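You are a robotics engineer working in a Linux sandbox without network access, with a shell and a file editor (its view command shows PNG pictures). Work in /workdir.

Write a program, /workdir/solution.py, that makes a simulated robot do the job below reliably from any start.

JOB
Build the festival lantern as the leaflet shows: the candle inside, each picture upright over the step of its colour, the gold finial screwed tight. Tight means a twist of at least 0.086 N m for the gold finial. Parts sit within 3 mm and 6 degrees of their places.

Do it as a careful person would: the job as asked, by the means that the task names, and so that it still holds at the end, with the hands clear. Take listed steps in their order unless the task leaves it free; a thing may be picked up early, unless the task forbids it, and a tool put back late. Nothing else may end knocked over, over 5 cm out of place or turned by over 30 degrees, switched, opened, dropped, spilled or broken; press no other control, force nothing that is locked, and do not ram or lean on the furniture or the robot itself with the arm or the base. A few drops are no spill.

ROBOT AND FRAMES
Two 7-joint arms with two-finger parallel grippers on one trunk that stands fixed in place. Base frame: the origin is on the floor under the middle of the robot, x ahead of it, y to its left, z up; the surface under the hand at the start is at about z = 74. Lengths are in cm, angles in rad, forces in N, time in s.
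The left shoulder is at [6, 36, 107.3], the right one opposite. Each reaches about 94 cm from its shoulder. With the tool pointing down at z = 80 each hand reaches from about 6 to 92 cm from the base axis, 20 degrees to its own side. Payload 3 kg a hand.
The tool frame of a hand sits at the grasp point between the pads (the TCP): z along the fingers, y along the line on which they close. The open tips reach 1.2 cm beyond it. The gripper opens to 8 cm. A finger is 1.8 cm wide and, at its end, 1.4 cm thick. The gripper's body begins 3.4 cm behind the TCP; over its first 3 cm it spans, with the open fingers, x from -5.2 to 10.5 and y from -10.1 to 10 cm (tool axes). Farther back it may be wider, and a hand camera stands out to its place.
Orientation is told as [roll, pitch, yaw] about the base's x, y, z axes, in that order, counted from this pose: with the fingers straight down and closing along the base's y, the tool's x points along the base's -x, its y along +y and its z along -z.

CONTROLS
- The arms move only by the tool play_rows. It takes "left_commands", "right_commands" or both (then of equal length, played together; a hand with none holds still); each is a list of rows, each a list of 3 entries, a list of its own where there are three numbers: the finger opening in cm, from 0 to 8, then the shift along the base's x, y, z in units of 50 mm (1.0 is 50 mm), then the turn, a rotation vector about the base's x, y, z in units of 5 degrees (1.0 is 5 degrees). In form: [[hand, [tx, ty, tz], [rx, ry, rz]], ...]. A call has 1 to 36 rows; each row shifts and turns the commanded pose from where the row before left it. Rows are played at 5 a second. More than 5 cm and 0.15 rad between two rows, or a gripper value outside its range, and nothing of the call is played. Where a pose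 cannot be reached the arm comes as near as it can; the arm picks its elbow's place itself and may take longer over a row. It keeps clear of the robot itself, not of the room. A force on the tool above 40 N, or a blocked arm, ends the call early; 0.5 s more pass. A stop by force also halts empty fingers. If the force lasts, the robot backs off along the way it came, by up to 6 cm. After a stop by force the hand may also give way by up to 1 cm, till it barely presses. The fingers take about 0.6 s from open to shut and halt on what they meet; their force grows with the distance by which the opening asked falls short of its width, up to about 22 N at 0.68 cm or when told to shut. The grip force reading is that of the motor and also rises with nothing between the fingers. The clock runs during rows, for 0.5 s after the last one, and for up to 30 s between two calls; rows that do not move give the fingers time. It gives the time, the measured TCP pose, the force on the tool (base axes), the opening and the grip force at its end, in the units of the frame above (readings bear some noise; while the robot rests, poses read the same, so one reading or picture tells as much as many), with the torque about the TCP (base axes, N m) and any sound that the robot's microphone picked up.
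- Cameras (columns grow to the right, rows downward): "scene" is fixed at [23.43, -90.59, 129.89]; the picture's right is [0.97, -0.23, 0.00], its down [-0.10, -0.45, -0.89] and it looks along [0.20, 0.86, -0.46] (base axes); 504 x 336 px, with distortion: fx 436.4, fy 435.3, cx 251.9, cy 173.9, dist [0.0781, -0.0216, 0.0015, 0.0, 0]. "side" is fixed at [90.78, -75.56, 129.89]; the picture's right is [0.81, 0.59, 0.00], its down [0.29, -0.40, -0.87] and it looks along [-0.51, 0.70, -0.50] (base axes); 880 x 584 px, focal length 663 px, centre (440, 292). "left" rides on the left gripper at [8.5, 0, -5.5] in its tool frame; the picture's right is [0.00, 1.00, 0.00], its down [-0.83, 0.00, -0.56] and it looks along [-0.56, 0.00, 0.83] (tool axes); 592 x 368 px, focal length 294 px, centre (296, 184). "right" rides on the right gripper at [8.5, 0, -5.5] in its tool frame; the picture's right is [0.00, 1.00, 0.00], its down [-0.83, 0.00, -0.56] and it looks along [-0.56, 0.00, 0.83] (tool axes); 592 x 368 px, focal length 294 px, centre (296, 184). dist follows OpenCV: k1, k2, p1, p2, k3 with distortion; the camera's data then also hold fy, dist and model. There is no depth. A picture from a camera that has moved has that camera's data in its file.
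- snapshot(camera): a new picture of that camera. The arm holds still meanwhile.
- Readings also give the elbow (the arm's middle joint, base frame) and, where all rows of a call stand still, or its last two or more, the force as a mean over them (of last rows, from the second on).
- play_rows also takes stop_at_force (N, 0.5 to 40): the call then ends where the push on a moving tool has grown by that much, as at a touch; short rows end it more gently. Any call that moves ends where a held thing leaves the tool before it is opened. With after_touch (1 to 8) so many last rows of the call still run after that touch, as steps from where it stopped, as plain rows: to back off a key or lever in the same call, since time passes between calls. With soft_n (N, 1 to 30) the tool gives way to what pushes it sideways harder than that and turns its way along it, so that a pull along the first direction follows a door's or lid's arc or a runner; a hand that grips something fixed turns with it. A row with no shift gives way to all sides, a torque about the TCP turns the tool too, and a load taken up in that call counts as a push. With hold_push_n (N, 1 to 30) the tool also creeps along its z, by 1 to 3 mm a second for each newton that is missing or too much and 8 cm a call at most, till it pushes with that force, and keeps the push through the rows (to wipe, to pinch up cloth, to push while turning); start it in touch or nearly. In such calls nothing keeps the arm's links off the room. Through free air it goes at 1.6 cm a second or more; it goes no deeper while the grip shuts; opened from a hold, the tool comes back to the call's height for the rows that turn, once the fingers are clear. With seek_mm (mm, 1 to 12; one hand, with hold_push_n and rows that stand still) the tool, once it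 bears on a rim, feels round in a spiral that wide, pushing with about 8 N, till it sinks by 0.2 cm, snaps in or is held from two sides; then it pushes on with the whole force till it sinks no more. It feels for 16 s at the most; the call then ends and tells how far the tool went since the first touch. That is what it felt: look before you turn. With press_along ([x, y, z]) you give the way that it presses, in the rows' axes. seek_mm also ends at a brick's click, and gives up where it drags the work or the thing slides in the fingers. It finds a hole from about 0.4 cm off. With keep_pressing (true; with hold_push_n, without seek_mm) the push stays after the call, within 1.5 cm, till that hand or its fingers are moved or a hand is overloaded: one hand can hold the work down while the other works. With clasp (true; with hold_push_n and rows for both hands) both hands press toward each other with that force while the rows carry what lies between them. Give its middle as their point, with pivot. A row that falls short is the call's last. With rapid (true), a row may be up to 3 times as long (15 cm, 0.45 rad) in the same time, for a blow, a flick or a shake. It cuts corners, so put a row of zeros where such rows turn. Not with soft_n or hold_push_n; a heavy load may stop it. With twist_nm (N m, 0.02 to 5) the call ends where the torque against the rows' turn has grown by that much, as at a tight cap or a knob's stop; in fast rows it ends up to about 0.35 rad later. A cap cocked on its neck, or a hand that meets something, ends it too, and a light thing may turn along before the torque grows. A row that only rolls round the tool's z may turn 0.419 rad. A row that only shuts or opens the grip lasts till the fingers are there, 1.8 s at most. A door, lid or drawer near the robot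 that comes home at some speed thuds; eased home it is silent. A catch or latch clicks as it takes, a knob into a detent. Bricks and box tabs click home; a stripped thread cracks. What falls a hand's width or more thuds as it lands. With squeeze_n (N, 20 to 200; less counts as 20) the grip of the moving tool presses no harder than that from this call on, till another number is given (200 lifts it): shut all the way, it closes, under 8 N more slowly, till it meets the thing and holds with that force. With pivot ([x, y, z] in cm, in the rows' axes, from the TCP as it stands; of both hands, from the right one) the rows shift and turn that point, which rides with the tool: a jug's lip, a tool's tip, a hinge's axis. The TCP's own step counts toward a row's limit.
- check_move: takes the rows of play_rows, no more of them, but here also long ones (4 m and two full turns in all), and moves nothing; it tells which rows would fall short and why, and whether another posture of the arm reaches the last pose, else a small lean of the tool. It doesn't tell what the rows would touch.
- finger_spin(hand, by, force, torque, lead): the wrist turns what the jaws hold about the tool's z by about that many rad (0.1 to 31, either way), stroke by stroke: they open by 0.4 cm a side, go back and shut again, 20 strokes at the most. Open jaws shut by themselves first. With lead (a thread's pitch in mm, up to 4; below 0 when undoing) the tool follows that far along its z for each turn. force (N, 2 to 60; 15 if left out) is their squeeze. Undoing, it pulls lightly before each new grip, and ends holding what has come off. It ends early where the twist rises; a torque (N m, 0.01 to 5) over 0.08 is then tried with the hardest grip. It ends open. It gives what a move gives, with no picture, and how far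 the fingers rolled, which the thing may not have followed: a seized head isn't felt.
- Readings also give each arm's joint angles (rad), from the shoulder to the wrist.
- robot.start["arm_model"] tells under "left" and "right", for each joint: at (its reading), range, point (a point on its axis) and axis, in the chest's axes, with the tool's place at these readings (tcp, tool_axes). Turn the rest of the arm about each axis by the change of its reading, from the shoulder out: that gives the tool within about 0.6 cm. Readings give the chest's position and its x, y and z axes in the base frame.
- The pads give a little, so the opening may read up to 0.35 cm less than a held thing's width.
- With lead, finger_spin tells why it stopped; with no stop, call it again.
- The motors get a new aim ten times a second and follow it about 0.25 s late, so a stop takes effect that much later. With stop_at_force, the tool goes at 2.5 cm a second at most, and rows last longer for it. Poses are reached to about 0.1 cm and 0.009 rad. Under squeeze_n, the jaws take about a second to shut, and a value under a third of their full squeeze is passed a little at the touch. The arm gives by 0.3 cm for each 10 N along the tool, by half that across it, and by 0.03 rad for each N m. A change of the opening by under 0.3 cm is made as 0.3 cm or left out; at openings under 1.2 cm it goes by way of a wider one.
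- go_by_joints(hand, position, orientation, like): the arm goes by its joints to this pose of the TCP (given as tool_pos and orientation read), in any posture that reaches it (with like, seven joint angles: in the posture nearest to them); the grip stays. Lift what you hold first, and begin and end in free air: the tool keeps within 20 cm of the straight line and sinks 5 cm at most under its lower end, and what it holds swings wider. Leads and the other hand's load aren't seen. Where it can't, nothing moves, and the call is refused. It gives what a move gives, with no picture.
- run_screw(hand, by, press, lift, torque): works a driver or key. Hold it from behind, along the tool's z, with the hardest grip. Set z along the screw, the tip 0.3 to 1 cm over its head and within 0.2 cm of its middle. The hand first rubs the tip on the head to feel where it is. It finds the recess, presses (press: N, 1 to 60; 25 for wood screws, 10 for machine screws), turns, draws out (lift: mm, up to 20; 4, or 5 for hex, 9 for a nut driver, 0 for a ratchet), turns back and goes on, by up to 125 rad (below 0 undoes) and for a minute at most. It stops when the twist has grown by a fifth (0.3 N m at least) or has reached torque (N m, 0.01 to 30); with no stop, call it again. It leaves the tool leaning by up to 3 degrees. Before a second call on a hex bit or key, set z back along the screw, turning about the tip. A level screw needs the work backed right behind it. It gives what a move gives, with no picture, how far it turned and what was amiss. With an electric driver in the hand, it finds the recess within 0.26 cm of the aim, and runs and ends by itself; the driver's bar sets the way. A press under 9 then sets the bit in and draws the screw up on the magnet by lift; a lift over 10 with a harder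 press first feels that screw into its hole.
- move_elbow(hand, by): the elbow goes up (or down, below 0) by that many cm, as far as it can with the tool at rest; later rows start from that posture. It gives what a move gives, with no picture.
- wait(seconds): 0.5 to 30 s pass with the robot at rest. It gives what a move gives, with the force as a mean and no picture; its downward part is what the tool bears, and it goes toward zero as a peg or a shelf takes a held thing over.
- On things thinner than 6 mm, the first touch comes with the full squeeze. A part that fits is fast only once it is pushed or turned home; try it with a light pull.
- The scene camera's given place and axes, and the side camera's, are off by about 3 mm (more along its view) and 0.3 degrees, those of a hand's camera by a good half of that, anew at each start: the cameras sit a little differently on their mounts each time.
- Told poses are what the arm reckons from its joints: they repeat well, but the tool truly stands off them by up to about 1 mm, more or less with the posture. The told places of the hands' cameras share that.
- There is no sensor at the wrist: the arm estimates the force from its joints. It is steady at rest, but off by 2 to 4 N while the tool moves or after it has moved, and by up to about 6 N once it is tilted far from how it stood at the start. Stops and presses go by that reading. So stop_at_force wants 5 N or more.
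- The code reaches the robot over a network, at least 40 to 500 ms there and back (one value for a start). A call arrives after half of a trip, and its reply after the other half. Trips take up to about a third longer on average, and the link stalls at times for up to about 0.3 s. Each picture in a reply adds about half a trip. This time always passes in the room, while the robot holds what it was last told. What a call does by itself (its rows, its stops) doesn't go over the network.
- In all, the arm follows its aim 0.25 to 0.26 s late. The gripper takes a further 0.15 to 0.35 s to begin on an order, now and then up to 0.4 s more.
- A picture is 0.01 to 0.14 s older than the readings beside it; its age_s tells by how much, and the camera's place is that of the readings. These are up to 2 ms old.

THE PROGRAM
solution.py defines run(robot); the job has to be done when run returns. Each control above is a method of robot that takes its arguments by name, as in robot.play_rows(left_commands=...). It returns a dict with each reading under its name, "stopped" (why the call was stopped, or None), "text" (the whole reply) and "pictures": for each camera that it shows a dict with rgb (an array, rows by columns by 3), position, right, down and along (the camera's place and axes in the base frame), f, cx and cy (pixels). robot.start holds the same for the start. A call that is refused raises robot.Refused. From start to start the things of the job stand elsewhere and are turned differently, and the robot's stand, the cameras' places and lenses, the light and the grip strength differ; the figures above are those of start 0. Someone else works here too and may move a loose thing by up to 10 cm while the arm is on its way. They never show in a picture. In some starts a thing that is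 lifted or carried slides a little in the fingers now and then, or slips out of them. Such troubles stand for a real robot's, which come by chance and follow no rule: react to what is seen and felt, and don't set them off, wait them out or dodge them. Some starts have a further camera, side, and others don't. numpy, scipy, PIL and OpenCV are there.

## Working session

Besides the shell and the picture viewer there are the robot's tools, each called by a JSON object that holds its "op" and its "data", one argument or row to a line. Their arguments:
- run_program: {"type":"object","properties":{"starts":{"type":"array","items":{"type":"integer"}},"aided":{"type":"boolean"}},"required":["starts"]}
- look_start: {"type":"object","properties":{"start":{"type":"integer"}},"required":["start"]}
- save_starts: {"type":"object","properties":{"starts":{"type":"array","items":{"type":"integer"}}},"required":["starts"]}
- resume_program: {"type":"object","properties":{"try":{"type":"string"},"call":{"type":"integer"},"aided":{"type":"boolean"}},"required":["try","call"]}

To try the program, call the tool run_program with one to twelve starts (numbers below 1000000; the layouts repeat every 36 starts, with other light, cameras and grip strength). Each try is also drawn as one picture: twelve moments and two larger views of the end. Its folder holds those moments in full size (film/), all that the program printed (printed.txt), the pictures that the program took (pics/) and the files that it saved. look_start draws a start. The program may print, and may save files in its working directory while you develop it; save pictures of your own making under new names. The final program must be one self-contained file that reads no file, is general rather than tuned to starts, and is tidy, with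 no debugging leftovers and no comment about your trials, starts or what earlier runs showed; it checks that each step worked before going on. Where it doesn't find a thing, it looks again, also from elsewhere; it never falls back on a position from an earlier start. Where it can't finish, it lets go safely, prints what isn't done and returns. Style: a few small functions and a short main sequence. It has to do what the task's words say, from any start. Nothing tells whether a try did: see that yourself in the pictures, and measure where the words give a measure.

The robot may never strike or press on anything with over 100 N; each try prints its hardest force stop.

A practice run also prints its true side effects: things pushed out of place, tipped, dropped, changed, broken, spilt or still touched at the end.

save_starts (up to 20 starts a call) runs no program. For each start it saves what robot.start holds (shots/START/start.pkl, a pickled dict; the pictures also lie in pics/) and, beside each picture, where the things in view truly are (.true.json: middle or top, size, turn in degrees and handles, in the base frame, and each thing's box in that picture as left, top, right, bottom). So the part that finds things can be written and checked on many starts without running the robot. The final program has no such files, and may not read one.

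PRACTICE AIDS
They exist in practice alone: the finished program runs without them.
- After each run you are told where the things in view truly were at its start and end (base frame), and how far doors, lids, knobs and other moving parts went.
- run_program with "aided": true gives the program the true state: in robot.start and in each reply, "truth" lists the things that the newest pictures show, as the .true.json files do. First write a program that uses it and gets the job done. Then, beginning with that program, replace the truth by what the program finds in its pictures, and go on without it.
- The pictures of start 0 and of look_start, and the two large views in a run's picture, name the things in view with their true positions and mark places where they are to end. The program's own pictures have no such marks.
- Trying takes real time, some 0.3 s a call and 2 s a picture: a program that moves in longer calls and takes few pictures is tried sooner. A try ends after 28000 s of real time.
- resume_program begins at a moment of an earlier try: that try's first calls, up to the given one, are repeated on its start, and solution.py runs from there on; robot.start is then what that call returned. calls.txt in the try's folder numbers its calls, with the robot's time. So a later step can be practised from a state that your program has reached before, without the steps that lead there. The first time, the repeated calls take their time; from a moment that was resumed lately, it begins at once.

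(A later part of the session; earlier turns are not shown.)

```bash
cd /workdir && sed -n 20,62p src/2*.py; cat src/3*.py
```

```text
def without_cast(image):
    """Balances the colours on the green board, where enough of it shows."""
    board = image[colour_masks(image)['green'] > 0] + 1
    if len(board) < 3000:
        return image
    return image * np.float32(np.clip(BOARD_TINT / np.median(board / board[:, 1:2], axis=0), 0.88, 1.12))


def finger_solids(gap):
    tip = box('finger', (-0.95, 0.95), (gap / 2 - 0.05, gap / 2 + 1.6), (-0.7, 1.05))[0][1]
    root = box('finger', (-1.25, 1.25), (gap / 2 + 0.6, gap / 2 + 2.9), (-3.4, -2.2))[0][1]
    return around([('finger', tip), ('finger', np.vstack([tip[tip[:, 2] < 0], root]))], 2)


class View:
    """A picture from a hand, with the camera's pose and a mask for each colour."""

    def __init__(self, picture, gap, correction):
        axes = np.column_stack([picture[key] for key in ('right', 'down', 'along')])
        self.told = pose(picture['position'], Rotation.from_matrix(axes).as_rotvec())
        self.camera = self.told @ correction
        self.tool = self.told @ inv(MOUNT)
        self.focal = picture['f']
        self.centre = np.array([picture['cx'], picture['cy']]) - 0.5
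        self.image = np.asarray(picture['rgb'], np.float32)
        self.masks = colour_masks(without_cast(self.image))
        self.clear = np.zeros(self.image.shape[:2], np.float32)
        self.clear[3:-3, 3:-3] = 1
        self.blank(self.clear, [put(self.tool, corners) for _, corners in finger_solids(gap)])

    def blank(self, mask, solids, margin=1):
        for corners in solids:
            outline = cv2.convexHull(np.int32(self.project(corners).round()))
            cv2.fillConvexPoly(mask, outline, 0)
            cv2.polylines(mask, [outline], True, 0, margin)

    def without(self, parts):
        """Gives the view with the colours of these parts rubbed out."""
        view = copy(self)
        view.masks = {hue: mask.copy() for hue, mask in self.masks.items()}
        for part in parts:


# ---------------------------------------------------------------- moving

class Arm:
    """One arm with its gripper and camera."""

    def __init__(self, robot, side):
        self.robot, self.side, self.readings = robot, side, robot.start
        self.sign = 1 if side == 'left' else -1
        self.model = robot.start['arm_model'][side]
        self.chest = pose(robot.start['chest position'], turn_of(np.transpose(robot.start['chest axes'])))
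        self.shoulder = put(self.chest, self.model['point'][1])
        self.opening = 8.0
        self.correction = np.eye(4)  # from the camera's told pose to its true one
        self.load = self.source = None  # the part in the fingers, and where it was taken
        self.grasp = self.hold = None  # the tool's pose in its frame as meant, and its pose in the tool's as seen
        self.pinch = 0  # the gap of the fingers on it

    def read(self, name):
        return np.array(self.readings[f'{self.side}_{name}'])

    def tool(self):
        turn = Rotation.from_euler('xyz', self.read('orientation')).as_rotvec()
        return pose(self.read('tool_pos'), turn) @ DOWN

    def coordinates(self, tool):
        """Gives position, lean and yaw, the yaw unwound as the wrist can take it."""
        lean, yaw = lean_and_yaw(tool @ DOWN)
        easy = self.easy_yaw(tool[:3, 3])
        return np.r_[tool[:3, 3], lean, easy + wrap(yaw - easy)]

    def easy_yaw(self, point):
        x, y, _ = point - self.shoulder
        return np.arctan2(y, x) - self.sign * np.pi / 4

    def tool_at(self, angles):
        frame, model = self.chest, self.model
        for point, axis, angle in zip(np.array(model['point']), np.array(model['axis']), angles - model['at']):
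            turned = pose(turn=axis * angle)
            frame = frame @ pose(point - put(turned, point)) @ turned
        return frame @ pose(model['tcp'], turn_of(np.transpose(model['tool_axes'])))

    def posture(self, tool):
        """Gives the joint angles that reach a pose with the elbow straight up."""
        def errors(angles):
            miss = inv(tool) @ self.tool_at(angles)
            return np.r_[miss[:3, 3], 30 * turn_of(miss), 3 * angles[2]]

        x, y, _ = tool[:3, 3] - self.shoulder
        first, limits = -self.sign * np.arctan2(y, x), np.transpose(self.model['range'])
        guess = np.clip((first, 0, 0, 2, 0, 1.1, first + self.sign * self.coordinates(tool)[6]), *limits)
        return least_squares(errors, guess, bounds=limits, ftol=1e-4).x

    def waypoints(self, path, step, turn_step=0.12):
        frames = [path[0]]
        for a, b in zip(map(self.coordinates, path), map(self.coordinates, path[1:])):
            turn = norm(b[3:6] - a[3:6]) + abs(b[6] - a[6])
            count = int(np.ceil(max(norm(b[:3] - a[:3]) / step, turn / turn_step, 1e-6)))
            frames += [pose(c[:3], c[3:6]) @ spin(c[6]) @ DOWN for c in np.linspace(a, b, count + 1)[1:]]
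        return frames

    def rows(self, path, *steps):
        frames = self.waypoints(path, *steps)
        return [[self.opening, list((b - a)[:3, 3] / 5), list(np.degrees(turn_of(b @ inv(a))) / 5)]
                for a, b in zip(frames, frames[1:])]

    def strain(self, tool):
        """Rates how awkward a pose is for the arm; above about 15 it is hardly in reach."""
        stretch = norm(self.wrist(tool) - self.shoulder)
        twist = self.coordinates(tool)[6] - self.easy_yaw(tool[:3, 3])
        excess = ((stretch - 62) / 2.2, (28 - stretch) / 3, (22 - stretch) * 2, (twist / 1.5) ** 2,
                  tilt_of(tool @ DOWN) / 0.4, (-self.sign * (tool[1, 3] + 3) - 4) / 8)
        return (np.maximum(excess, 0) ** 2).sum()

    def wrist(self, tool):
        """Gives the middle of the wrist, which stands off the tool's axis toward the shoulder."""
        flange = put(tool, (0, 0, -20.7))
        aside = np.cross(np.cross(tool[:3, 2], self.shoulder - flange), tool[:3, 2])
        return flange + 8.8 * aside / norm(aside)

    def note(self, readings):
        """Keeps new readings, and makes sure that what was held is still there."""
        self.readings = readings
        if self.load and (self.read('finger_gap') < 0.4 * self.pinch or 'left the tool' in str(readings['stopped'])):
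            part, self.load = self.load, None
            part.pose = self.tool() @ self.hold
            raise Setback(f'the {part.name} left the fingers')

    def play(self, rows, **options):
        """Plays the rows and tells whether they ran to their end."""
        for k in range(0, len(rows), 36):
            self.note(self.robot.play_rows(**{f'{self.side}_commands': rows[k:k + 36]}, **options))
            if self.readings['stopped']:
                return False
        return True

    def move(self, *path, step=4.0, start=None, **options):
        return self.play(self.rows([self.tool() if start is None else start, *path], step), **options)

    def can_follow(self, *path):
        rows = self.rows([self.tool(), *path], 30, 0.7)
        return 'short' not in self.robot.check_move(**{f'{self.side}_commands': rows})['text']

    def straighten(self):
        """Brings the elbow back up, with the tool in its place, if it has drifted out to the side."""
        tool = self.tool()
        across = np.cross(self.wrist(tool) - self.shoulder, (0, 0, 1))
        if abs((self.read('elbow') - self.shoulder) @ across) > 5 * norm(across):
            with suppress(self.robot.Refused):
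                self.note(self.robot.go_by_joints(
                    hand=self.side, position=self.read('tool_pos').tolist(),
                    orientation=self.read('orientation').tolist(), like=self.posture(tool).tolist()))

    def grip(self, opening):
        self.opening = opening
        self.play([[opening, [0, 0, 0], [0, 0, 0]]] * 2)

    def press(self):
        self.play([[self.opening, [0, 0, 0], [0, 0, 0]]] * 8, hold_push_n=10, press_along=[0, 0, -1])

    def drag(self, *path):
        """Presses the fingertips on something and slides it along a level path, feeling for it anew now and then."""
        for k in range(0, len(path) - 1, 3):
            self.move(up(-0.6) @ path[k], step=0.2, stop_at_force=6)
            sunk = up((self.tool() - path[k])[2, 3] - 0.35)
            if not self.move(*(sunk @ tool for tool in path[k:k + 4]), step=0.3, stop_at_force=22):
                break
        self.move(up(4) @ self.tool(), step=1)

    def trace(self, start, path):
        """Goes gently through openings and poses, and tells whether nothing was in the way."""
        rows = []
        for opening, tool in path:
            self.opening = opening
            rows += self.rows([start, tool], 0.45)
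            start = tool
        return self.play(rows, stop_at_force=25)

    def screw(self, twist):
        """Turns what stands between the fingers clockwise, stroke by stroke; gives why it stopped, if it did."""
        self.readings = self.robot.finger_spin(hand=self.side, by=25, force=15, torque=twist, lead=1)
        return self.readings['stopped']

    def look(self):
        picture = self.robot.snapshot(camera=self.side)['pictures'][self.side]
        return View(picture, float(self.read('finger_gap')), self.correction)

    def calibrate(self):
        self.correction = find_correction(self.look(), float(self.read('finger_gap')))


def camera_at(point, yaw, slant):
    """Gives the tool pose that puts the camera at point, its view slant off the vertical."""
    tool = spin(yaw) @ pitch(np.arcsin(-MOUNT[0, 2]) - slant) @ DOWN
    return pose(point - tool[:3, :3] @ MOUNT[:3, 3]) @ tool


def hand_boxes(opening):
    """Gives boxes (lowest and highest corner) that hold the hand, in the tool's frame; a narrow gap counts as solid."""
    half, inner = opening / 2, opening / 2 * (opening > 2.5)
    return np.array([[(-1, inner, -1), (1, half + 1.45, 1.2)], [(-1, -half - 1.45, -1), (1, -inner, 1.2)],
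                     [(-1.2, inner, -3.4), (1.2, half + 2.7, -1)], [(-1.2, -half - 2.7, -3.4), (1.2, -inner, -1)],
                     [(-3.1, -10.2, -12), (3.1, 10.2, -3.4)], [(-5.2, -1.8, -12), (10.5, 1.8, -3.5)],
                     [(-7, -7, -32), (7, 7, -12)]])


class Room:
    """What a hand has to keep clear of: points on the edges of things, and balls (x, y, z, radius) for the rest."""
    WALL = np.array([(0, 1052, 15, 1000)])  # on the board's left, as near as it may be
    LEAFLET = np.array([(22.5 + 0.73 * z, y, z, 2) for y in range(-8, 52, 3) for z in range(0, 26, 3)])

    def __init__(self, board, things, arms):
        self.board = board
        self.points = np.vstack([put(thing.pose, thing.shape.wire) for thing in (board, *things)])
        bounds = np.vstack([self.WALL, self.LEAFLET])
        feet = [(*arm.shoulder[:2], z, 7.5) for arm in arms for z in np.linspace(TABLE, arm.shoulder[2], 9)]
        self.balls = np.vstack([np.c_[put(board.pose, bounds[:, :3]), bounds[:, 3]], feet])

    def floor(self, points):
        """Gives the height of the board or the table under each point."""
        over = abs(put(inv(self.board.pose), points)) < self.board.shape.high
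        return np.where(over[..., 0] & over[..., 1], BOARD, TABLE)

    def on_board(self, tool):
        """Tells whether the tips of the shut fingers are over the board."""
        return self.floor(put(tool, 1.2 - 2.4 * CUBE)).min() == BOARD

    def headroom(self, arm, tool, boxes):
        """Gives the least distance from the wrist and from boxes that ride on the tool to the things and the floor."""
        corners, wrist = put(tool, np.where(CUBE[:, None], boxes[:, 1], boxes[:, 0])), arm.wrist(tool)
        near = self.points[((self.points > corners.min((0, 1)) - 2) & (self.points < corners.max((0, 1)) + 8)).all(1)]
        return min(distances(put(inv(tool), near), boxes).min(initial=9), (corners[..., 2] - self.floor(corners)).min(),
                   norm(near - wrist, axis=1).min(initial=wrist[2] - BOARD) - 7.5)

    def effort(self, arm, tools, opening):
        """Rates how awkward and how cramped these poses are; infinite if one of them won't do."""
        strain, boxes, gap = max(map(arm.strain, tools)), hand_boxes(opening), np.inf
        for tool in tools:
            if strain > 25 or gap < 0.2:
                break
            to_balls = distances(put(inv(tool), self.balls[:, :3]), boxes) - self.balls[:, 3]
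            gap = min(gap, self.headroom(arm, tool, boxes), to_balls.min())
        return np.inf if strain > 25 or gap < 0.2 else strain + 4 * max(1.2 - gap, 0)


CUBE = np.array(list(product((False, True), repeat=3)))


def distances(points, boxes):
    """Gives the distance from each point to the nearest of the boxes."""
    outside = np.maximum(np.maximum(boxes[:, :1] - points, points - boxes[:, 1:]), 0)
    return np.sqrt(np.einsum('bpk,bpk->bp', outside, outside).min(0))
```

```bash
cd /workdir && sed -n 1,440p src/4*.py
```

```text
# ---------------------------------------------------------------- the job

TRIES = 12
TWIST = 0.15  # N m, safely over the 0.086 that count as tight
HOVER = 0.6  # how far above its first contact a part is lined up
FIRM = np.array([0.2, 0.2, 0.08, 0.003, 0.003, 0.03])  # spread of a part that stands in the lantern
LEANING = np.array([0.08, 0.08, 0.03, 0.01, 0.01, 0.04])  # spread of a post about its foot
GRIPPED = np.array([0.15, 0.08, 0.3, 0.008, 0.012, 0.008])  # spread of a part in the fingers
PITCHES = (0, -0.13, 0.13, -0.26, 0.26, -0.42, 0.42)  # of the hand against the part's axis
SCOOP = 0.66  # lean of the hand when its lower finger gets under the rim of a lying panel
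SKIM = 0.12  # how far that finger stays over the floor, on which it would stick
BITE = 3.0  # how far the fingertips reach past the rim in the end
ASTRIDE = 1.5  # opening of the fingers when they run along a panel
LOOKOUTS = (((-17, 19, 0, 0.1), (-9, 19, 0, 0.5)),  # x and y from the plinth, yaw and slant of the left camera
            ((-10, 32, -QUARTER, 0.45), (10, 20, -QUARTER, 0.45)),
            ((-16, 12, 0, 0.4), (3, 30, -1.2, 0.35)))


def backed(tool, distance):
    return tool @ up(-distance)


def at_height(tool, height):
    return up(max(height - tool[2, 3], 0)) @ tool


def apart(a, b):
    """Gives the distance and the angle between two poses."""
    return norm((a - b)[:3, 3]), norm(turn_of(inv(a) @ b))


def line(*corners):
    """Gives points along straight legs, about a finger's width apart."""
    legs = [np.linspace(a, b, 2 + int(norm(np.subtract(b, a)) / 1.5))[1:] for a, b in pairwise(corners)]
    return np.vstack([corners[0], *legs])


def variants(part):
    return [spin(2 * np.pi * k / part.turns) for k in range(part.turns)]


def clear_of_palm(part, grasp):
    return backed(grasp, max(-2.8 - put(inv(grasp), part.shape.corners)[:, 2].min(), 0))


def grasp_of(part, angle, aside=0):
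    """Gives the tool's pose in the part's frame, pitched by angle."""
    height = part.grip + (2.7 if part.thin else 0.7) * abs(np.sin(angle))
    return clear_of_palm(part, pose((aside, 0, height)) @ pitch(angle) @ DOWN)


def ways_to(part, places):
    """Gives the grasps that bring a standing part to one of the places, each with its goals and a cost."""
    goals = [place @ turn for place in places for turn in variants(part)]
    return [(grasp_of(part, angle, aside), goals, 15 * abs(angle) + 3 * abs(aside))
            for aside in ((0, -2.3, 2.3) if part.thin else (0,)) for angle in PITCHES]


def rackings(panel):
    """Gives the stances in which a panel may be let go in a slot, each with a cost for how it ends.

    Next best to upright is with its top away from the robot, since a hand can stand it up from there.
    """
    ends = [turn @ pitch(k * QUARTER) for turn, k in product(variants(panel), range(4))]
    return [(panel.resting(end @ pitch(skew), 0.5), 60 * tilt_of(end) - 25 * end[0, 2] + 15 * abs(skew))
            for end, skew in product(ends, (0, -0.42, 0.42))]


def ways_to_rack(panel, slots):
    """Gives grasps all round a panel's rim, with the goals at which it stands in a slot, at best upright."""
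    ways, half = [], panel.shape.high - panel.shape.middle
    others = [slot for slot in slots if norm(slot[:2, 3] - panel.middle()[:2]) > 2]
    stances = [(stance, slots if stance[:3, 2] @ panel.pose[:3, 2] < 0.85 else others, cost)
               for stance, cost in rackings(panel)]
    for x, z, angle, inset in product(*[(-1, -0.5, 0, 0.5, 1)] * 2, np.arange(16) * np.pi / 8, (1.8, 0.9)):
        grasp = clear_of_palm(panel, pose(panel.shape.middle + (half - inset) * (x, 0, z)) @ pitch(angle) @ DOWN)
        depth = (half - abs(grasp[:3, 3] - panel.shape.middle))[::2].min()
        if max(abs(x), abs(z)) == 1 and 0.8 < depth < 1.9:
            ways += [(grasp, [slot @ stance for slot in places], cost + 12 * (1.8 - depth))
                     for stance, places, cost in stances if tilt_of(stance @ grasp @ DOWN) < 0.9]
    return ways


def least_height(lean):
    """Gives how high over the floor the TCP of a leaning hand has to be."""
    return 1.2 * np.cos(lean) + abs(np.sin(lean)) + 0.45


def ways_upright(part, spots):
    """Gives the grasps for a lying part, each with the goals at which it stands or falls upright and a cost."""
    ways, floor = [], part.corners()[:, 2].min()
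    for end, waist, lean, side in product(part.ends, part.waists, (0.8, 0.6, 0.4, 0.2, 0), (0, np.pi)):
        angle = tilt_of(part.pose @ end) - lean
        rise = max(floor + least_height(lean) - put(part.pose @ end, (0, 0, waist))[2], 0)
        grasp = pose((-rise, 0, waist)) @ pitch(-angle) @ spin(side) @ DOWN
        tilt = 0 if part.name == 'post' else max(angle - (0.8 if side else 0.43), 0)
        stance = part.resting(pitch(tilt), 0)
        stance = up(max(least_height(angle - tilt) - (stance @ grasp)[2, 3], 0)) @ stance @ inv(end)
        goals = [spot @ spin(k * np.pi / 6) @ stance for spot in spots for k in range(12)]
        if tilt < 0.75:
            ways.append((end @ grasp, goals, 25 * tilt + 3 * tilt_of(end)))
    return ways


def ways_aside(part, spots):
    """Gives grasps from above, turned any way, that carry a lying part as it lies to one of the spots."""
    ways, floor = [], part.corners()[:, 2].min()
    heading = np.arctan2(part.pose[1, 2], part.pose[0, 2])
    stance = part.resting(pose(turn=turn_of(part.pose)), 0)
    goals = [spot @ spin(k * np.pi / 3) @ stance for spot in spots for k in range(6)]
    heights = (1.3, 3.7, 6.2, 8.7, 11.1) if part.name == 'post' else (0.4 * part.shape.high[2],)
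    for height, yaw, angle in product(heights, np.arange(16) * np.pi / 8, (0, 0.35, -0.35, 0.7, -0.7)):
        point = at_height(pose(put(part.pose, (0, 0, height))), floor + least_height(angle))
        grasp = inv(part.pose) @ point @ spin(heading + yaw) @ pitch(angle) @ DOWN
        if part.span(grasp) < 6:
            ways.append((grasp, goals, 35 + 3 * part.span(grasp)))
    return ways


def face_of(panel):
    """Gives the frame in the middle of a lying panel with z up and y toward its top."""
    return spin(np.pi * (panel.pose[2, 1] > 0)) @ pose(panel.shape.middle) @ roll(QUARTER)


def hinge_of(panel, rim):
    """Gives the frame under a lying panel's rim (0 is its foot) with y across the panel, and how far it is across."""
    length = (panel.shape.high - panel.shape.low)[0 if rim % 2 else 2]
    return face_of(panel) @ spin(rim * QUARTER) @ pose((0, -length / 2, -THICKNESS / 2)), length


def scooping(hinge, length, side, room, count):
    """Gives the openings and tool poses that take up a lying panel, count of them for each stage, if any.

    The lower finger gets under the rim across from the hinge and raises it, always pushing a little,
    till the panel is as steep as the fingers. These then slide on over it and close in.
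    """
    (x, y, z), rim = hinge[:3, 1], put(hinge, (0, length, 0))
    level, slope = pose(hinge[:3, 3]) @ spin(np.arctan2(-x, y)), np.arcsin(z)
    bite = min((rim[2] - room.floor(rim) - 1.4 * np.sin(SCOOP) - SKIM) / np.cos(SCOOP), 0.8)
    if bite < 0.05 or abs(hinge[2, 0]) > 0.3 or slope > 0.9:
        return []
    steep = max(QUARTER - SCOOP + 0.1, slope + 0.3)
    stages = [(-1, slope, bite, 8), (0.4, slope, bite, 8), (1.5, slope + 0.3, bite, 8),
              (2.2, steep, bite, 8), (2.2, steep, BITE, 8), (2.2, steep, BITE, 1.3)]
    steps, path = [np.linspace(a, b, count + 1)[1:] for a, b in pairwise(stages)], []
    for push, rise, reach, gap in np.vstack([stages[0], *steps]):
        rim = level @ pose((0, -push, 0)) @ roll(rise) @ pose((0, length, 0)) @ roll(-rise)
        path.append((gap, rim @ roll(-SCOOP) @ pose((0, -gap / 2, 1.2 - reach)) @ spin(side) @ DOWN))
    return path


def scooped(panel, rim, side):
    """Gives the grasp that scooping about a rim ends in."""
    hinge, length = hinge_of(panel, rim)
    return hinge @ pose((0, length + 1.2 - BITE, THICKNESS / 2)) @ roll(-QUARTER) @ spin(side) @ DOWN


def ploughing(straight, leaning, heading):
    """Gives the ends of a stroke astride of a straight panel that slides a leaning one along it, if they touch."""
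    x, y, z = straight.pose[:3, 1] * np.sign(straight.pose[:3, 1] @ (leaning.middle() - straight.middle()))
    plane = pose(straight.middle()) @ spin(np.arctan2(-x, y))
    way = np.sign(plane[:3, 0] @ heading)
    own, other = (put(inv(plane) @ part.pose, part.shape.wire) * (way, 1, 1) for part in (straight, leaning))
    height = max(own[:, 2].max(), other[:, 2].max()) - 2.6
    face = own[own[:, 2] > height - 1.2, 1].max(initial=-1)
    near = other[(other[:, 1] < face + 1.4) & (other[:, 2] > height - 0.8) & (abs(other[:, 0]) < 6), 0]
    if abs(z) > 0.17 or not len(near):
        return []
    ends = min(own[:, 0].min(), other[:, 0].min()) - 2, max(near.min() + 0.6, own[:, 0].min() + 2.8)
    return [plane @ pose((way * x, face + 0.15 - ASTRIDE / 2, height)) for x in ends]


def brinks(board, panel, flat):
    """Gives the shifts that make a panel that lies flat jut over the board's edge, and the way in which it juts."""
    half = board.shape.high
    edges = [((side * half[0], y, 0), (side, 0, 0)) for side, y in product((-1, 1), range(-30, 31, 2))]
    edges += [((x, -half[1], 0), (0, -1, 0)) for x in range(-12, 3, 2)]
    for (point, outward), rim in product(edges, range(4)):
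        hinge, length = hinge_of(panel, rim)
        across = (flat @ hinge)[:3, 1]
        if across @ board.pose[:3, :3] @ outward > 0.68:
            yield put(board.pose, point) - put(flat @ hinge, (0, 0.71 * length, 0)), rim, across


def tidy_pose(part):
    """Stands a part that is nearly upright straight, and turns a leaning round one so that a grasp is level."""
    lean, yaw = lean_and_yaw(part.pose)
    if norm(lean) < (0.08 if part.turns == ROUND else 0.025):
        lean = np.zeros(3)
    if part.turns == ROUND and lean.any():
        yaw += wrap(np.arctan2(-lean[0], lean[1]) - yaw, 2 * np.pi / part.turns)
    part.pose = pose(part.middle(), lean) @ spin(yaw) @ pose(-part.shape.middle)


class Job:
    def __init__(self, robot):
        self.robot = robot
        self.arms = [Arm(robot, 'left'), Arm(robot, 'right')]
        self.board, self.plinth, self.parts = make_kit()
        self.lookouts = cycle(LOOKOUTS)
        self.tried = Counter()  # how often each part was gone for by each arm in each way
        self.tight = False

    def scene(self):
        return [part for part in (self.plinth, *self.parts) if part.pose is not None]

    def built(self):
        return [self.plinth, *(part for part in self.parts if part.seated)]

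    def due(self):
        """Gives the parts that the leaflet's next step still needs; those that have failed again and again go last."""
        loose = [part for part in self.parts if not part.seated]
        return sorted((part for part in loose if part.step == loose[0].step), key=lambda part: self.tried[part] // 2)

    def lantern(self):
        return Part('lantern', joined(*self.built()), pose=self.plinth.pose)

    # ------------------------------------------------------------ getting about

    def room(self, *skip):
        return Room(self.board, [part for part in self.scene() if part not in skip], self.arms)

    def park(self, but=None):
        """Takes the arms out of the way."""
        for arm in self.arms:
            spot = pose((48, 42 * arm.sign - 4, 117)) @ DOWN
            if arm is not but and apart(arm.tool(), spot)[0] > 2:
                self.cross(arm, spot)

    def travel(self, arm, goal):
        self.park(but=arm)
        self.cross(arm, goal)

    def reach(self, arm, goal):
        self.travel(arm, goal)
        if apart(arm.tool(), goal)[0] > 1:
            raise Setback(f'the {arm.side} arm falls short of its aim')

    def route(self, arm, goal):
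        """Gives the ends of the lowest safe way across to above the goal."""
        start, boxes = arm.tool(), hand_boxes(8)
        if self.board.pose is None:
            return start, goal
        if arm.load:
            held = put(arm.hold, arm.load.shape.corners)
            boxes = np.vstack([boxes, [[held.min(0), held.max(0)]]])
        room = self.room(arm.load)
        for height in [*np.arange(goal[2, 3], 116, 1.5), 116]:
            leg = at_height(start, height), at_height(goal, height)
            if all(room.headroom(arm, tool, boxes) > 1.8 for tool in arm.waypoints(leg, 2, 0.2)):
                break
        return leg

    def cross(self, arm, goal):
        """Goes up, across, and gently down to the goal."""
        arrived = arm.move(*self.route(arm, goal), step=3 if arm.load else 4)
        arm.straighten()
        if not arrived or (apart(arm.tool(), goal)[0] > 0.4 and not arm.move(goal, step=1.5)):
            raise Setback(f'the {arm.side} arm was stopped on its way')

    # ------------------------------------------------------------ finding things

    def survey(self):
        """Looks over the table, each time from other spots, and finds the lantern and the loose parts."""
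        views = []
        centre = (55, 0) if self.plinth.pose is None else self.plinth.pose[:2, 3]
        for arm, (x, y, yaw, slant) in product(self.arms, next(self.lookouts)):
            spot = np.clip(centre[0] + x, 34, 72), np.clip(centre[1] + y * arm.sign, -44, 36), 118
            arm.opening = 8
            self.travel(arm, camera_at(spot, yaw * arm.sign, slant))
            views.append(arm.look())
        self.find_lantern(views)
        self.find_loose([part for part in self.parts if not part.seated], views)
        fitted = self.built()[1:]
        for part in fitted:
            share, length = outline_match(part, views, self.scene(), (True, 0.4, 4))
            part.seated = share > 0.3 or length < 30
        self.find_loose([part for part in fitted if not part.seated], views)
        self.pair_posts()

    def find_lantern(self, views):
        if self.board.pose is None and find_board(self.board, views) < 0.3:
            self.board.pose = None
            raise Setback('the board is not to be seen')
        lantern, before = self.lantern(), self.plinth.pose
        score = search(lantern, views, [])
        unmoved = before is not None and max(apart(before, lantern.pose)) < 1
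        if score < (0.4 if unmoved else 0.7):
            raise Setback('the lantern is not to be seen')
        self.move_lantern(lantern.pose)

    def move_lantern(self, place):
        for part in self.built()[1:]:
            part.pose = place @ inv(self.plinth.pose) @ part.pose
        self.plinth.pose = place

    def find_loose(self, parts, views):
        for part in sorted(parts, key=lambda part: -part.shape.high[:2].min()):
            before = part.pose
            if search(part, views, self.scene(), hints=self.free_slots(part) if part.thin else ()) < 0.9:
                part.pose = before

    def pair_posts(self):
        """Gives each free corner the standing post that is as far to the left among the others."""
        posts = [part for part in self.scene() if part.name == 'post' and part.home is None]
        places = sorted((post.pose for post in posts), key=lambda place: place[1, 3])
        for post, place in zip(sorted(posts, key=lambda post: self.seat_of(post)[1, 3]), places):
            post.pose = place

    def free_spots(self, part, keep_free):
        """Gives a few bare spots on the board, well away from tall things and not far from the part."""
        grid = np.mgrid[-14:15:2, -34:35:2, :1].reshape(3, -1).T
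        spots, points = put(self.board.pose, grid), self.room(part).points
        points = np.vstack([points[points[:, 2] > BOARD + 0.05], *keep_free])
        gaps = abs(spots[:, None, :2] - points[:, :2]).max(2) - part.shape.high[0]
        room = (gaps - 0.7 * (points[:, 2] - BOARD)).min(1).clip(None, 6)
        costs = 0.08 * norm(spots - part.middle(), axis=1) + (abs(grid) - (10, 30, 0)).clip(0).sum(1) - room
        chosen = []
        for k in np.argsort(costs):
            if len(chosen) < 4 and gaps[k].min() > 0.5 and all(norm(spots[k] - other) > 7 for other in chosen):
                chosen.append(spots[k])
        return [pose(spot) for spot in chosen]

    def free_slots(self, panel):
        points = np.vstack([put(part.pose, part.shape.wire) for part in self.scene() if part is not panel])
        slots = [self.board.pose @ slot for slot in SLOTS]
        return [slot for slot in slots if not (abs(put(inv(slot), points)[:, :2]) < (4.6, 1)).all(1).any()]

    def look_from_two_sides(self, arm, hover):
        room, views = self.room(), []
        asides = {y: up(2) @ hover @ pose((0, y * arm.sign, 0)) for y in (-7, 7, -4, 4)}
        best = min(asides, key=lambda y: room.effort(arm, [asides[y]], 8) - abs(y))
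        for tool in (asides[best], hover):
            self.travel(arm, tool)
            views.append(arm.look())
        return views

    def look_for(self, arm, part, hover):
        """Measures a loose part from beside and from where the hand hovers, and gives the views."""
        before, views = part.pose, self.look_from_two_sides(arm, hover)
        if search(part, views, self.scene(), part.middle()) < 0.9:
            part.pose = None
            raise Setback(f'the {part.name} is not where it was')
        tidy_pose(part)
        part.pose = min((part.pose @ turn for turn in variants(part)), key=lambda frame: apart(frame, before)[1])
        return views

    def locate(self, arm, part, hover):
        """Measures a loose part and tells whether it is as was thought."""
        before = part.pose
        self.look_for(arm, part, hover)
        distance, angle = apart(part.pose, before)
        return distance < 0.8 and angle < (0.1 if part.lies() else 0.3)

    def viewpoint(self, part, place):
        """Gives an arm and its pose for a close look at a part at this place."""
        room, options = self.room(), []
        middle, face = put(place, part.shape.middle), place[:3, 1] * part.thin
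        for arm, yaw, slant, distance in product(self.arms, np.arange(12) * np.pi / 6, (0.1, 0.4, 0.7), (21, 27)):
            along = (camera_at(np.zeros(3), yaw, slant) @ MOUNT)[:3, 2]
            tool = camera_at(middle - distance * along, yaw, slant)
            options.append((room.effort(arm, [tool], 8) + distance / 3 - 15 * abs(along @ face), arm, tool))
        return min(options, key=lambda option: option[0])[1:]

    def inspect(self, part):
        """Looks closely at a part that has been astray, to learn how it lies and which end of a panel is its top."""
        arm, tool = self.viewpoint(part, part.pose)
        arm.opening = 8
        views = self.look_for(arm, part, tool)
        if part.thin:
            fit(self.board, views, self.scene(), (0.3, 0.3, 0.02, 0.001, 0.001, 0.004), OUTLINE[-1:] + DETAIL)
            self.board.pose = levelled(self.board.pose, BOARD)
            find_top(part, views, self.scene())

    def measure_lantern(self, views, part):
        """Makes sure that the lantern is still there, and updates its pose and that of what the part rests on."""
        lantern, built = self.lantern(), self.built()
        rest = [other for other in self.scene() if other not in built]
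        fit(lantern, views, rest, FIRM)
        share, length = outline_match(lantern, views, rest)
        if share < 0.4 and length > 60:
            raise Setback('the lantern is not where it was')
        if part.covers and any(arm.load for arm in self.arms):
            return
        self.move_lantern(lantern.pose)
        for other in part.rests_on:
            spread = LEANING if other.name == 'post' else FIRM
            if outline_match(other, views, self.scene())[1] > 15:
                fit(other, views, self.scene(), spread, OUTLINE[-2:] + DETAIL, lantern.pose @ other.seat, np.eye(4))
                if outline_match(other, views, self.scene())[0] < 0.35:
                    raise Setback(f'a {other.name} is out of its place')

    def seat_of(self, part):
        """Gives where the part belongs, going by the tops of what it rests on."""
        seat = self.plinth.pose @ part.seat
        if not part.rests_on:
            return seat
        tops = [pyramid('', (1, other.shape.high[2]))[0][1] for other in part.rests_on]
        meant = np.vstack([put(self.plinth.pose @ other.seat, top) for other, top in zip(part.rests_on, tops)])
        found = np.vstack([put(other.pose, top) for other, top in zip(part.rests_on, tops)])
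        a, b = meant - meant.mean(0), found - found.mean(0)
        angle = np.arctan2(np.cross(a, b)[:, 2].sum(), (a * b)[:, :2].sum())
        return pose(found.mean(0)) @ spin(angle) @ pose(-meant.mean(0)) @ seat

    def sits(self, part, views):
        """Tells whether the views show the part in its seat, or somewhere on its thread, and if so updates its pose."""
        before, play = part.pose, part.thread / 2
        part.pose = seat = up(play) @ self.seat_of(part)
        fit(part, views, self.scene(), (0.15, 0.15, 0.15 + play, 0.02, 0.02, 0.05))
        x, y, z = part.middle() - put(seat, part.shape.middle)
        share, length = outline_match(part, views, self.scene())
        shows = (share > 0.4 or length < 20) and outline_match(part, views, self.scene(), (False, 0, 1))[0] > 0.45
        if shows and norm((x, y, max(abs(z) - play, 0))) < 0.45 and apart(seat, part.pose)[1] < 0.09:
            return True
        part.pose = before
        return False

    def confirm(self, arm, part, hover):
        """Makes sure from two sides that the part is in its seat."""
        views = self.look_from_two_sides(arm, hover)
        self.measure_lantern(views, part)
        part.seated = self.sits(part, views)
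        if not part.seated:
            raise Setback(f'the {part.name} does not sit in its place')

    def fell_home(self, part):
        """Tells whether a part that got lost, or that was last seen over its seat, is in it."""
        seat = self.seat_of(part)
        if part.home is not None and (part.pose is None or norm((part.pose - seat)[:2, 3]) < 3):
            arm, tool = self.viewpoint(part, seat)
            with suppress(Setback):
                self.confirm(arm, part, tool)
        return part.seated

    # ------------------------------------------------------------ taking things

    def plan(self, part, ways):
        """Chooses an arm, a grasp and one of its goals, if any will do, and turns the part's frame to suit the grasp."""
```

```bash
cd /workdir && sed -n 441,890p src/4*.py
```

```text
        room, options = self.room(part), []

        def effort(arm, place, grasp, rise):
            tool = place @ grasp
            tools = tool, backed(tool, 4), backed(tool, 8), up(5) @ tool, up(rise) @ tool
            return room.effort(arm, tools, part.span(grasp) + 2)

        for k, (grasp, goals, cost) in sorted(enumerate(ways), key=lambda entry: entry[1][2]):
            if sum(option[0] < cost + 5 for option in options) > 20:
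                break
            for arm in self.arms:
                takes = [(take, turn) for turn in variants(part) if (take := effort(arm, part.pose @ turn, grasp, 12)) < np.inf]
                gives = [(effort(arm, goal, grasp, part.depth + 3), goal) for goal in goals if takes]
                options += [(take + give + cost + 2 * self.tried[part, arm, k], arm, k, turn, goal)
                            for (take, turn), (give, goal) in product(takes, gives) if give < np.inf]
        for _, arm, k, turn, goal in sorted(options, key=lambda option: option[0])[:20]:
            grasp = ways[k][0]
            take, give = part.pose @ turn @ grasp, goal @ grasp
            self.park(but=arm)
            if arm.can_follow(*self.route(arm, backed(take, 7)), take, up(12) @ take, up(part.depth + 3) @ give, give):
                self.tried[part, arm, k] += 1
                part.pose = part.pose @ turn
                return arm, grasp, goal
        return None

    def enclose(self, arm, part, grasp):
        """Goes down round the part, makes sure that it is still there and centres the fingers on it."""
        self.reach(arm, backed(part.pose @ grasp, 6))
        arm.grip(part.span(grasp) + 2)
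        tool = arm.tool()
        for attempt in range(4):
            arm.move(part.pose @ grasp, start=tool, step=0.4, stop_at_force=10)
            view = arm.look()
            tool = view.tool
            fit(part, [view], self.scene(), FIRM)
            if outline_match(part, [view], self.scene())[0] < 0.3:
                break
            tidy_pose(part)
            if (abs((inv(tool) @ part.pose @ grasp)[:3, 3]) < (0.2, 0.06 + 0.04 * attempt, 0.2)).all():
                return
        self.let_go(arm, part, grasp)
        raise Setback(f'the fingers do not get round the {part.name}')

    def pick(self, arm, part, grasp):
        self.enclose(arm, part, grasp)
        self.lift(arm, part, grasp)

    def lift(self, arm, part, grasp):
        """Shuts the fingers, makes sure that they have the part and nothing else, and raises it a little."""
        arm.grip(0)
        arm.pinch, span = arm.read('finger_gap'), part.span(grasp)
        if not max((0.3 if part.lies() else 0.6) * span - 0.1, 0.1) < arm.pinch < 1.1 * span + 0.2:
            self.let_go(arm, part, grasp)
            raise Setback(f'the fingers missed the {part.name}')
        arm.load, arm.source, arm.grasp, arm.hold = part, part.pose, grasp, inv(grasp)
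        part.seated, part.home = False, part.pose if part.home is None else part.home
        arm.move(up(2) @ arm.tool(), step=0.7)
        self.measure_hold(arm)

    def let_go(self, arm, part, grasp):
        arm.load = None
        arm.grip(part.span(grasp) + 2)
        arm.move(backed(arm.tool(), 6), step=1.5)

    def measure_hold(self, arm):
        """Takes a picture and finds in it how the part sits in the fingers."""
        view, part = arm.look(), arm.load
        part.pose = view.tool @ arm.hold
        fit(part, [view], self.scene(), GRIPPED, OUTLINE + CREASES + DETAIL, view.tool @ inv(arm.grasp), arm.grasp)
        arm.hold = inv(view.tool) @ part.pose
        return view

    # ------------------------------------------------------------ putting things

    def line_up(self, arm, turn):
        """Brings the held part right over its seat."""
        part = arm.load
        rise = up(part.depth + HOVER)
        aside = pose((0, -4 if part.thin else 0, 0.4))  # clear of the step of its colour
        self.reach(arm, rise @ self.seat_of(part) @ aside @ turn @ inv(arm.hold))
        view = self.measure_hold(arm)
        for attempt in range(8):
            part.pose = view.tool @ arm.hold
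            if attempt < 3:
                self.measure_lantern([view], part)
            goal = rise @ self.seat_of(part) @ turn
            if part.turns == ROUND:
                goal = goal @ spin(lean_and_yaw(inv(goal) @ part.pose)[1])
            shift, angle = (goal - part.pose)[:3, 3], apart(goal, part.pose)[1]
            if abs(shift[:2]).max() < 0.045 + 0.01 * attempt and angle < 0.012 and abs(shift[2]) < 0.2:
                return view.tool, pose(shift) @ view.tool
            arm.move((goal @ inv(part.pose) if angle > 0.007 else pose(shift)) @ view.tool, start=view.tool, step=0.5)
            view = arm.look()
        raise Setback(f'the {part.name} cannot be lined up')

    def find_grooves(self, arm, start, above):
        """Starts a panel between its posts and sways it, so that a post that rides on its edge drops on."""
        entered = up(-HOVER - 2) @ above
        if arm.move(entered, start=start, step=0.25, stop_at_force=8):
            arm.move(*(entered @ pose((0, y, 0)) for y in (0.3, -0.3, 0)), start=entered, step=0.07, stop_at_force=8)
        return arm.look().tool

    def lower(self, arm, start, end):
        """Goes down to the end pose or till something bears, and gives how much of the way is left."""
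        if start[2, 3] - end[2, 3] > 4:
            if not arm.move(up(2) @ end, start=start, step=0.3, stop_at_force=8):
                return arm.tool()[2, 3] - end[2, 3]
            start = arm.look().tool
        arm.move(up(-0.1) @ end, start=start, step=0.15, stop_at_force=8)
        return arm.tool()[2, 3] - end[2, 3]

    def insert(self, arm, turn):
        part = arm.load
        for _ in range(4):
            start, above = self.line_up(arm, turn)
            if part.thin:
                start = self.find_grooves(arm, start, above)
            end = up(part.slide + part.thread - HOVER - part.depth) @ above
            if self.lower(arm, start, end) < 0.45 and part.snug:
                arm.press()
            if arm.tool()[2, 3] - end[2, 3] < 0.3:
                return
            arm.move(above, step=0.5)
        raise Setback(f'the {part.name} does not go in')

    def check_seated(self, arm, part):
        part.pose = self.seat_of(part)
        part.seated = self.sits(part, [arm.look()])
        if not part.seated:
            self.confirm(arm, part, arm.tool())

    def set_down(self, arm, place):
        """Stands the held part at a place, feeling for the slot if that is in a rack, and lets go."""
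        part = arm.load
        self.reach(arm, up(2.5) @ place @ inv(arm.hold))
        self.measure_hold(arm)
        for aside in (0, 0.12, -0.12, 0.24, -0.24, 0):
            end = place @ inv(arm.hold) @ pose((0, aside, 0))
            arm.move(up(1.8) @ end, step=0.5)
            if self.lower(arm, arm.look().tool, end) < 0.5 or not part.racked:
                break
        part.pose = arm.tool() @ arm.hold
        self.let_go(arm, part, arm.grasp)

    # ------------------------------------------------------------ parts that have gone astray

    def shift(self, part, keep_free=()):
        """Brings a part to where it stands upright, or at least free; tells whether a hand can do that."""
        if part.thin:
            ways = ways_to_rack(part, self.free_slots(part))
        else:
            spots = self.free_spots(part, keep_free)
            ways = (ways_upright if part.lies() else ways_to)(part, spots)
            ways += ways_aside(part, spots) if part.lies() or part.turns == ROUND else []
        if not (plan := self.plan(part, ways)):
            return False
        arm, grasp, goal = plan
        if self.locate(arm, part, backed(part.pose @ grasp, 7)):
            self.pick(arm, part, grasp)
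            self.set_down(arm, goal)
            if part.name == 'post' and part.pose[2, 2] < -0.5:
                part.pose = part.pose @ part.ends[1]
        return True

    def movable(self, part):
        return [other for other in self.scene() if other not in (part, *self.built()) and not other.thin]

    def make_room(self, part):
        """Takes the loose thing away that crowds a part most; tells whether there is one that can be taken."""
        def crowding(other):
            corners = other.corners()
            return (0.7 * (corners[:, 2] - BOARD) - norm(corners[:, :2] - part.middle()[:2], axis=1)).max()

        crowd = sorted(self.movable(part), key=crowding, reverse=True)
        return any(self.shift(other, [part.middle() + (0, 0, 10)]) for other in crowd if crowding(other) > -6)

    def separate(self, panel):
        """Slides one of two panels that lean together along the other, so that it juts; tells whether it could."""
        def off_slot(part):
            slots = put(inv(part.pose) @ self.board.pose, [put(slot, (0, 0, 1)) for slot in SLOTS])
            return abs(slots[:, 1]).min() + 5 * abs(part.pose[2, 1])

        for other in [other for other in self.scene() if other.thin and not other.seated and other is not panel]:
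            pair = sorted((panel, other), key=off_slot)
            room, stroke = self.room(*pair), ploughing(*pair, self.board.pose[:3, 0])
            options = [(room.effort(arm, [end @ spin(side) @ DOWN for end in stroke], ASTRIDE), arm, side)
                       for arm, side in product(self.arms, (0, np.pi)) if stroke]
            if options and np.isfinite((best := min(options, key=lambda option: option[0]))[0]):
                self.plough(*best[1:], *pair)
                return True
        return False

    def plough(self, arm, side, straight, leaning):
        arm.opening = ASTRIDE
        self.reach(arm, up(5) @ ploughing(straight, leaning, self.board.pose[:3, 0])[0] @ spin(side) @ DOWN)
        view = arm.look()
        fit(straight, [view], self.scene(), (0.1, 0.2, 0.1, 0.03, 0.003, 0.01))
        if stroke := [end @ spin(side) @ DOWN for end in ploughing(straight, leaning, self.board.pose[:3, 0])]:
            arm.move(*stroke, start=view.tool, step=0.3, stop_at_force=12)
            arm.move(backed(arm.tool(), 6), step=1)
        self.inspect(straight)
        self.inspect(leaning)

    def ways_into_rack(self, arm, panel, grasp):
        """Gives the goals at which an arm with this grasp can stand a panel in a slot, with their costs, best first."""
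        room, options = self.room(panel), []
        for slot, (stance, cost) in product(self.free_slots(panel), rackings(panel)):
            tool = slot @ stance @ grasp
            options.append((cost + room.effort(arm, [tool, backed(tool, 6), up(5) @ tool], 2.3), slot @ stance))
        return sorted((option for option in options if np.isfinite(option[0])), key=lambda option: option[0])

    def scoops(self, panel):
        """Gives the arms, hinge rims and sides with which a panel, once scooped up, can be racked, and their costs."""
        return [(cost / 12 + 3 * self.tried[panel, arm, rim, side], arm, rim, side)
                for arm, rim, side in product(self.arms, range(4), (0, np.pi))
                for cost, _ in self.ways_into_rack(arm, panel, scooped(panel, rim, side))[:1]]

    @staticmethod
    def scoops_at(panel, place, room, scoops):
        """Gives those of the scoops that will do for a panel that lies at this place, the easiest first."""
        options = []
        for cost, arm, rim, side in scoops:
            hinge, length = hinge_of(panel, rim)
            path = scooping(place @ hinge, length, side, room, 1)
            efforts = list(takewhile(np.isfinite, (room.effort(arm, [up(0.2) @ tool], gap) for gap, tool in path)))
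            if path and len(efforts) == len(path):
                options.append((cost + max(efforts), arm, rim, side))
        return sorted(options, key=lambda option: option[0])

    def scoop(self, panel):
        """Takes up a lying panel by a rim that has room under it, and racks it; tells whether there is such a rim."""
        room = self.room(panel)
        for _, arm, rim, side in self.scoops_at(panel, panel.pose, room, self.scoops(panel)):
            self.tried[panel, arm, rim, side] += 1
            hinge, length = hinge_of(panel, rim)
            path = scooping(panel.pose @ hinge, length, side, room, 8)
            self.park(but=arm)
            if arm.can_follow(*self.route(arm, up(2.5) @ path[0][1]), *(tool for _, tool in path[::8])):
                self.get_under(arm, panel, path)
                self.lift(arm, panel, scooped(panel, rim, side))
                self.rack(arm)
                return True
        return False

    def get_under(self, arm, panel, path):
        """Feels for the floor with the lower finger, and follows the path just over it."""
        arm.opening, start = path[0]
        self.reach(arm, up(2.5) @ start)
        touched = not arm.move(up(-0.8) @ start, start=arm.look().tool, step=0.2, stop_at_force=6)
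        tool = arm.look().tool
        rise = up(max((tool - start)[2, 3] + SKIM, -0.2) if touched else 0)
        if rise[2, 3] > 0.6 or not arm.trace(tool, [(gap, rise @ goal) for gap, goal in path]):
            arm.move(backed(arm.tool(), 3), step=0.5)
            raise Setback(f'the fingers do not get under the {panel.name}')

    def rack(self, arm):
        """Stands the held panel in a slot, as near to upright as the hand can."""
        arm.source = None
        for _, goal in self.ways_into_rack(arm, arm.load, arm.grasp):
            if arm.can_follow(*self.route(arm, up(2.5) @ goal @ arm.grasp), goal @ arm.grasp):
                return self.set_down(arm, goal)
        raise Setback(f'no slot can take the {arm.load.name}')


    def in_track(self, panel, flat, track):
        """Gives for each thing how deep a flat panel runs into it on a track of shifts."""
        face, half, depths = flat @ face_of(panel), (panel.shape.high - panel.shape.middle)[::2], {}
        for thing in {self.board, *self.scene()} - {panel}:
            points = put(inv(face) @ thing.pose, thing.shape.wire)
            points = points[abs(points[:, 2] - 0.8) < 0.85, :2]
            depth = (half - abs(points - (track @ face[:3, :2])[:, None])).min(2)
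            depths[thing] = depth[:, depth[0] < 0].max(initial=0)
        return depths

    def tracks_to_brink(self, panel, flat):
        """Gives the best tracks to where a flat panel can be scooped, each with its cost and what has to stay free."""
        movable, scoops, tracks = self.movable(panel), self.scoops(panel), []
        room = self.room(panel, *movable)
        for shift, rim, across in brinks(self.board, panel, flat):
            by_rim = [way for way in scoops if way[2] == rim and 0.7 < norm(shift) < 32]
            for cost, *_ in self.scoops_at(panel, pose(shift) @ flat, room, by_rim)[:1]:
                for bend in shift * ((0.5, 0.5, 0), (0.1, 0.9, 0), (0.9, 0.1, 0)):
                    track, lane = line((0, 0, 0), bend, shift), line((0, 0, 0), bend, shift, shift + 10 * across)
                    jam = sum(min(3 * depth, 10) if thing in movable else 40 * depth
                              for thing, depth in self.in_track(panel, flat, lane).items())
                    tracks.append((cost + len(track) / 2 + jam, track, lane))
        return sorted(tracks, key=lambda entry: entry[0])[:12]

    def clear_lane(self, panel, flat, lane):
        """Takes a loose thing out of the lane that a panel has to slide along; tells whether it did."""
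        depths, outline = self.in_track(panel, flat, lane), put(flat, panel.shape.wire)[::3]
        return any(self.shift(other, [outline + shift for shift in lane[::2]])
                   for other in self.movable(panel) if depths[other] > 0.5)

    def drag(self, panel):
        """Slides a lying panel toward the board's edge, as far as the hand has room; tells whether there is a way."""
        face = levelled(panel.pose @ face_of(panel), BOARD + THICKNESS / 2)
        flat, room, options = face @ inv(face_of(panel)), self.room(panel), []
        tracks = self.tracks_to_brink(panel, flat) if abs(panel.pose[2, 1]) > 0.8 else []
        if tracks and self.clear_lane(panel, flat, tracks[0][2]):
            return True
        holds = [face @ pose((x, y, 1.6)) @ spin(k * np.pi / 6) @ DOWN
                 for x, y, k in product((-2.8, 0, 2.8), (-3.6, 0, 3.6), range(12))]
        for (cost, track, _), arm, (k, hold) in product(tracks, self.arms, enumerate(holds)):
            tools = list(takewhile(room.on_board, (pose(shift) @ hold for shift in track)))
            efforts = list(takewhile(lambda effort: effort < 18, (room.effort(arm, [tool], 0) for tool in tools)))
            if len(efforts) >= min(4, len(track)):
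                cost += max(efforts) + norm((hold - face)[:2, 3]) / 2 + 8 * np.sqrt(len(track) - len(efforts))
                options.append((cost + 5 * self.tried[panel, 'drag', k // 12], arm, k, tools[:len(efforts)]))
        if not options:
            return False
        _, arm, k, tools = min(options, key=lambda option: option[0])
        self.tried[panel, 'drag', k // 12] += 1
        arm.opening = 0
        self.reach(arm, at_height(up(2) @ tools[0], panel.corners()[:, 2].max() + 2))
        arm.drag(*tools)
        panel.pose = tools[-1] @ inv(tools[0]) @ flat
        return True

    def retrieve(self, part):
        """Does one thing that helps with a part that no hand can take straight to its seat."""
        remedies = [self.shift, *(self.separate, self.scoop, self.drag) * part.thin, self.make_room]
        if not any(remedy(part) for remedy in remedies):
            raise Setback(f'no hand can take the {part.name}')

    # ------------------------------------------------------------ the steps

    def take_back(self, part):
        """Returns a part to where it came from, as what it rests on has to be fitted anew."""
        plan = self.plan(part, ways_to(part, [part.home]))
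        if not plan:
            raise Setback(f'no hand can take the {part.name} out again')
        arm, grasp, goal = plan
        self.locate(arm, part, backed(part.pose @ grasp, 7))
        self.pick(arm, part, grasp)
        arm.move(up(part.depth) @ arm.tool(), step=0.7)
        self.set_down(arm, goal)

    def approach(self, part):
        """Plans how to fit a part and brings the hand over it; gives the arm, the grasp and the turn in the seat."""
        for _ in range(8):
            if part.home is not None or tilt_of(part.pose) > 0.15:
                self.inspect(part)
            seat = up(part.slide + 0.5) @ self.seat_of(part)
            plan = not part.lies() and self.plan(part, ways_to(part, [seat]))
            if not plan:
                self.retrieve(part)
                continue
            arm, grasp, goal = plan
            if part.covers:
                self.travel(arm, up(part.depth + HOVER) @ goal @ grasp)
                self.measure_lantern([arm.look()], part)
            if self.locate(arm, part, backed(part.pose @ grasp, 7)):
                return arm, grasp, inv(seat) @ goal
        raise Setback(f'the {part.name} cannot be brought to stand free')

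    def install(self, part):
        self.tried[part] += 1
        if self.fell_home(part):
            return
        if part.pose is None:
            raise Setback(f'the {part.name} is not to be seen')
        arm, grasp, turn = self.approach(part)
        self.pick(arm, part, grasp)
        self.insert(arm, turn)
        self.let_go(arm, part, grasp)
        self.check_seated(arm, part)

    def tighten(self, finial):
        """Screws the finial down till the twist rises, and makes sure that it has come home."""
        arm, grasp = min(product(self.arms, (turn @ grasp_of(finial, 0) for turn in variants(finial))),
                         key=lambda option: option[0].strain(finial.pose @ option[1]))
        self.confirm(arm, finial, backed(finial.pose @ grasp, 5))
        tidy_pose(finial)
        self.enclose(arm, finial, up(-0.1) @ grasp)
        stopped = None
        for _ in range(5):
            stopped = stopped or arm.screw(TWIST)
        self.let_go(arm, finial, grasp)
        if 'twist' not in (stopped or ''):
            raise Setback('the finial does not get tight')
        self.confirm(arm, finial, arm.tool())
        if (finial.pose - self.seat_of(finial))[2, 3] > 0.35:
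            raise Setback('the finial has not come home')
        self.tight = True

    def free_hands(self):
        """Puts what is held back, or failing that, lowers it till it bears and lets go."""
        for arm in self.arms:
            if arm.load and arm.source is not None:
                with suppress(Setback):
                    self.set_down(arm, arm.source)
            if part := arm.load:
                self.lower(arm, arm.tool(), up(TABLE - arm.tool()[2, 3]) @ arm.tool())
                part.pose = arm.tool() @ arm.hold
                self.let_go(arm, part, arm.grasp)

    def carry_on(self):
        """Takes stock, and does in the leaflet's order what is still to do."""
        self.free_hands()
        for _ in LOOKOUTS:
            self.survey()
            if all(part.pose is not None for part in self.parts):
                break
        for part in reversed(self.parts):
            if part.seated and not all(other.seated for other in part.rests_on):
                self.take_back(part)
        while due := self.due():
            self.install(due[0])
        self.tighten(self.parts[-1])

    def attempt(self, step):
        """Runs a step and tells whether it went through."""
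        try:
            step()
        except (Setback, self.robot.Refused) as setback:
            print(f'Setback: {setback}.')
            return False
        return True

    def get_ready(self):
        for arm in self.arms:
            arm.calibrate()
            arm.move(at_height(arm.tool(), 110))

    def report(self):
        missing = [f'the {part.name} is not in its place' for part in self.parts if not part.seated]
        if missing or not self.tight:
            print('Not done:', '; '.join([*missing, 'the finial is not screwed tight']) + '.')
        else:
            print('The lantern is built and the finial is tight.')


def run(robot):
    job = Job(robot)
    job.attempt(job.get_ready)
    for _ in range(TRIES):
        if job.attempt(job.carry_on):
            break
    job.attempt(job.free_hands)
    job.attempt(job.park)
    job.report()
```

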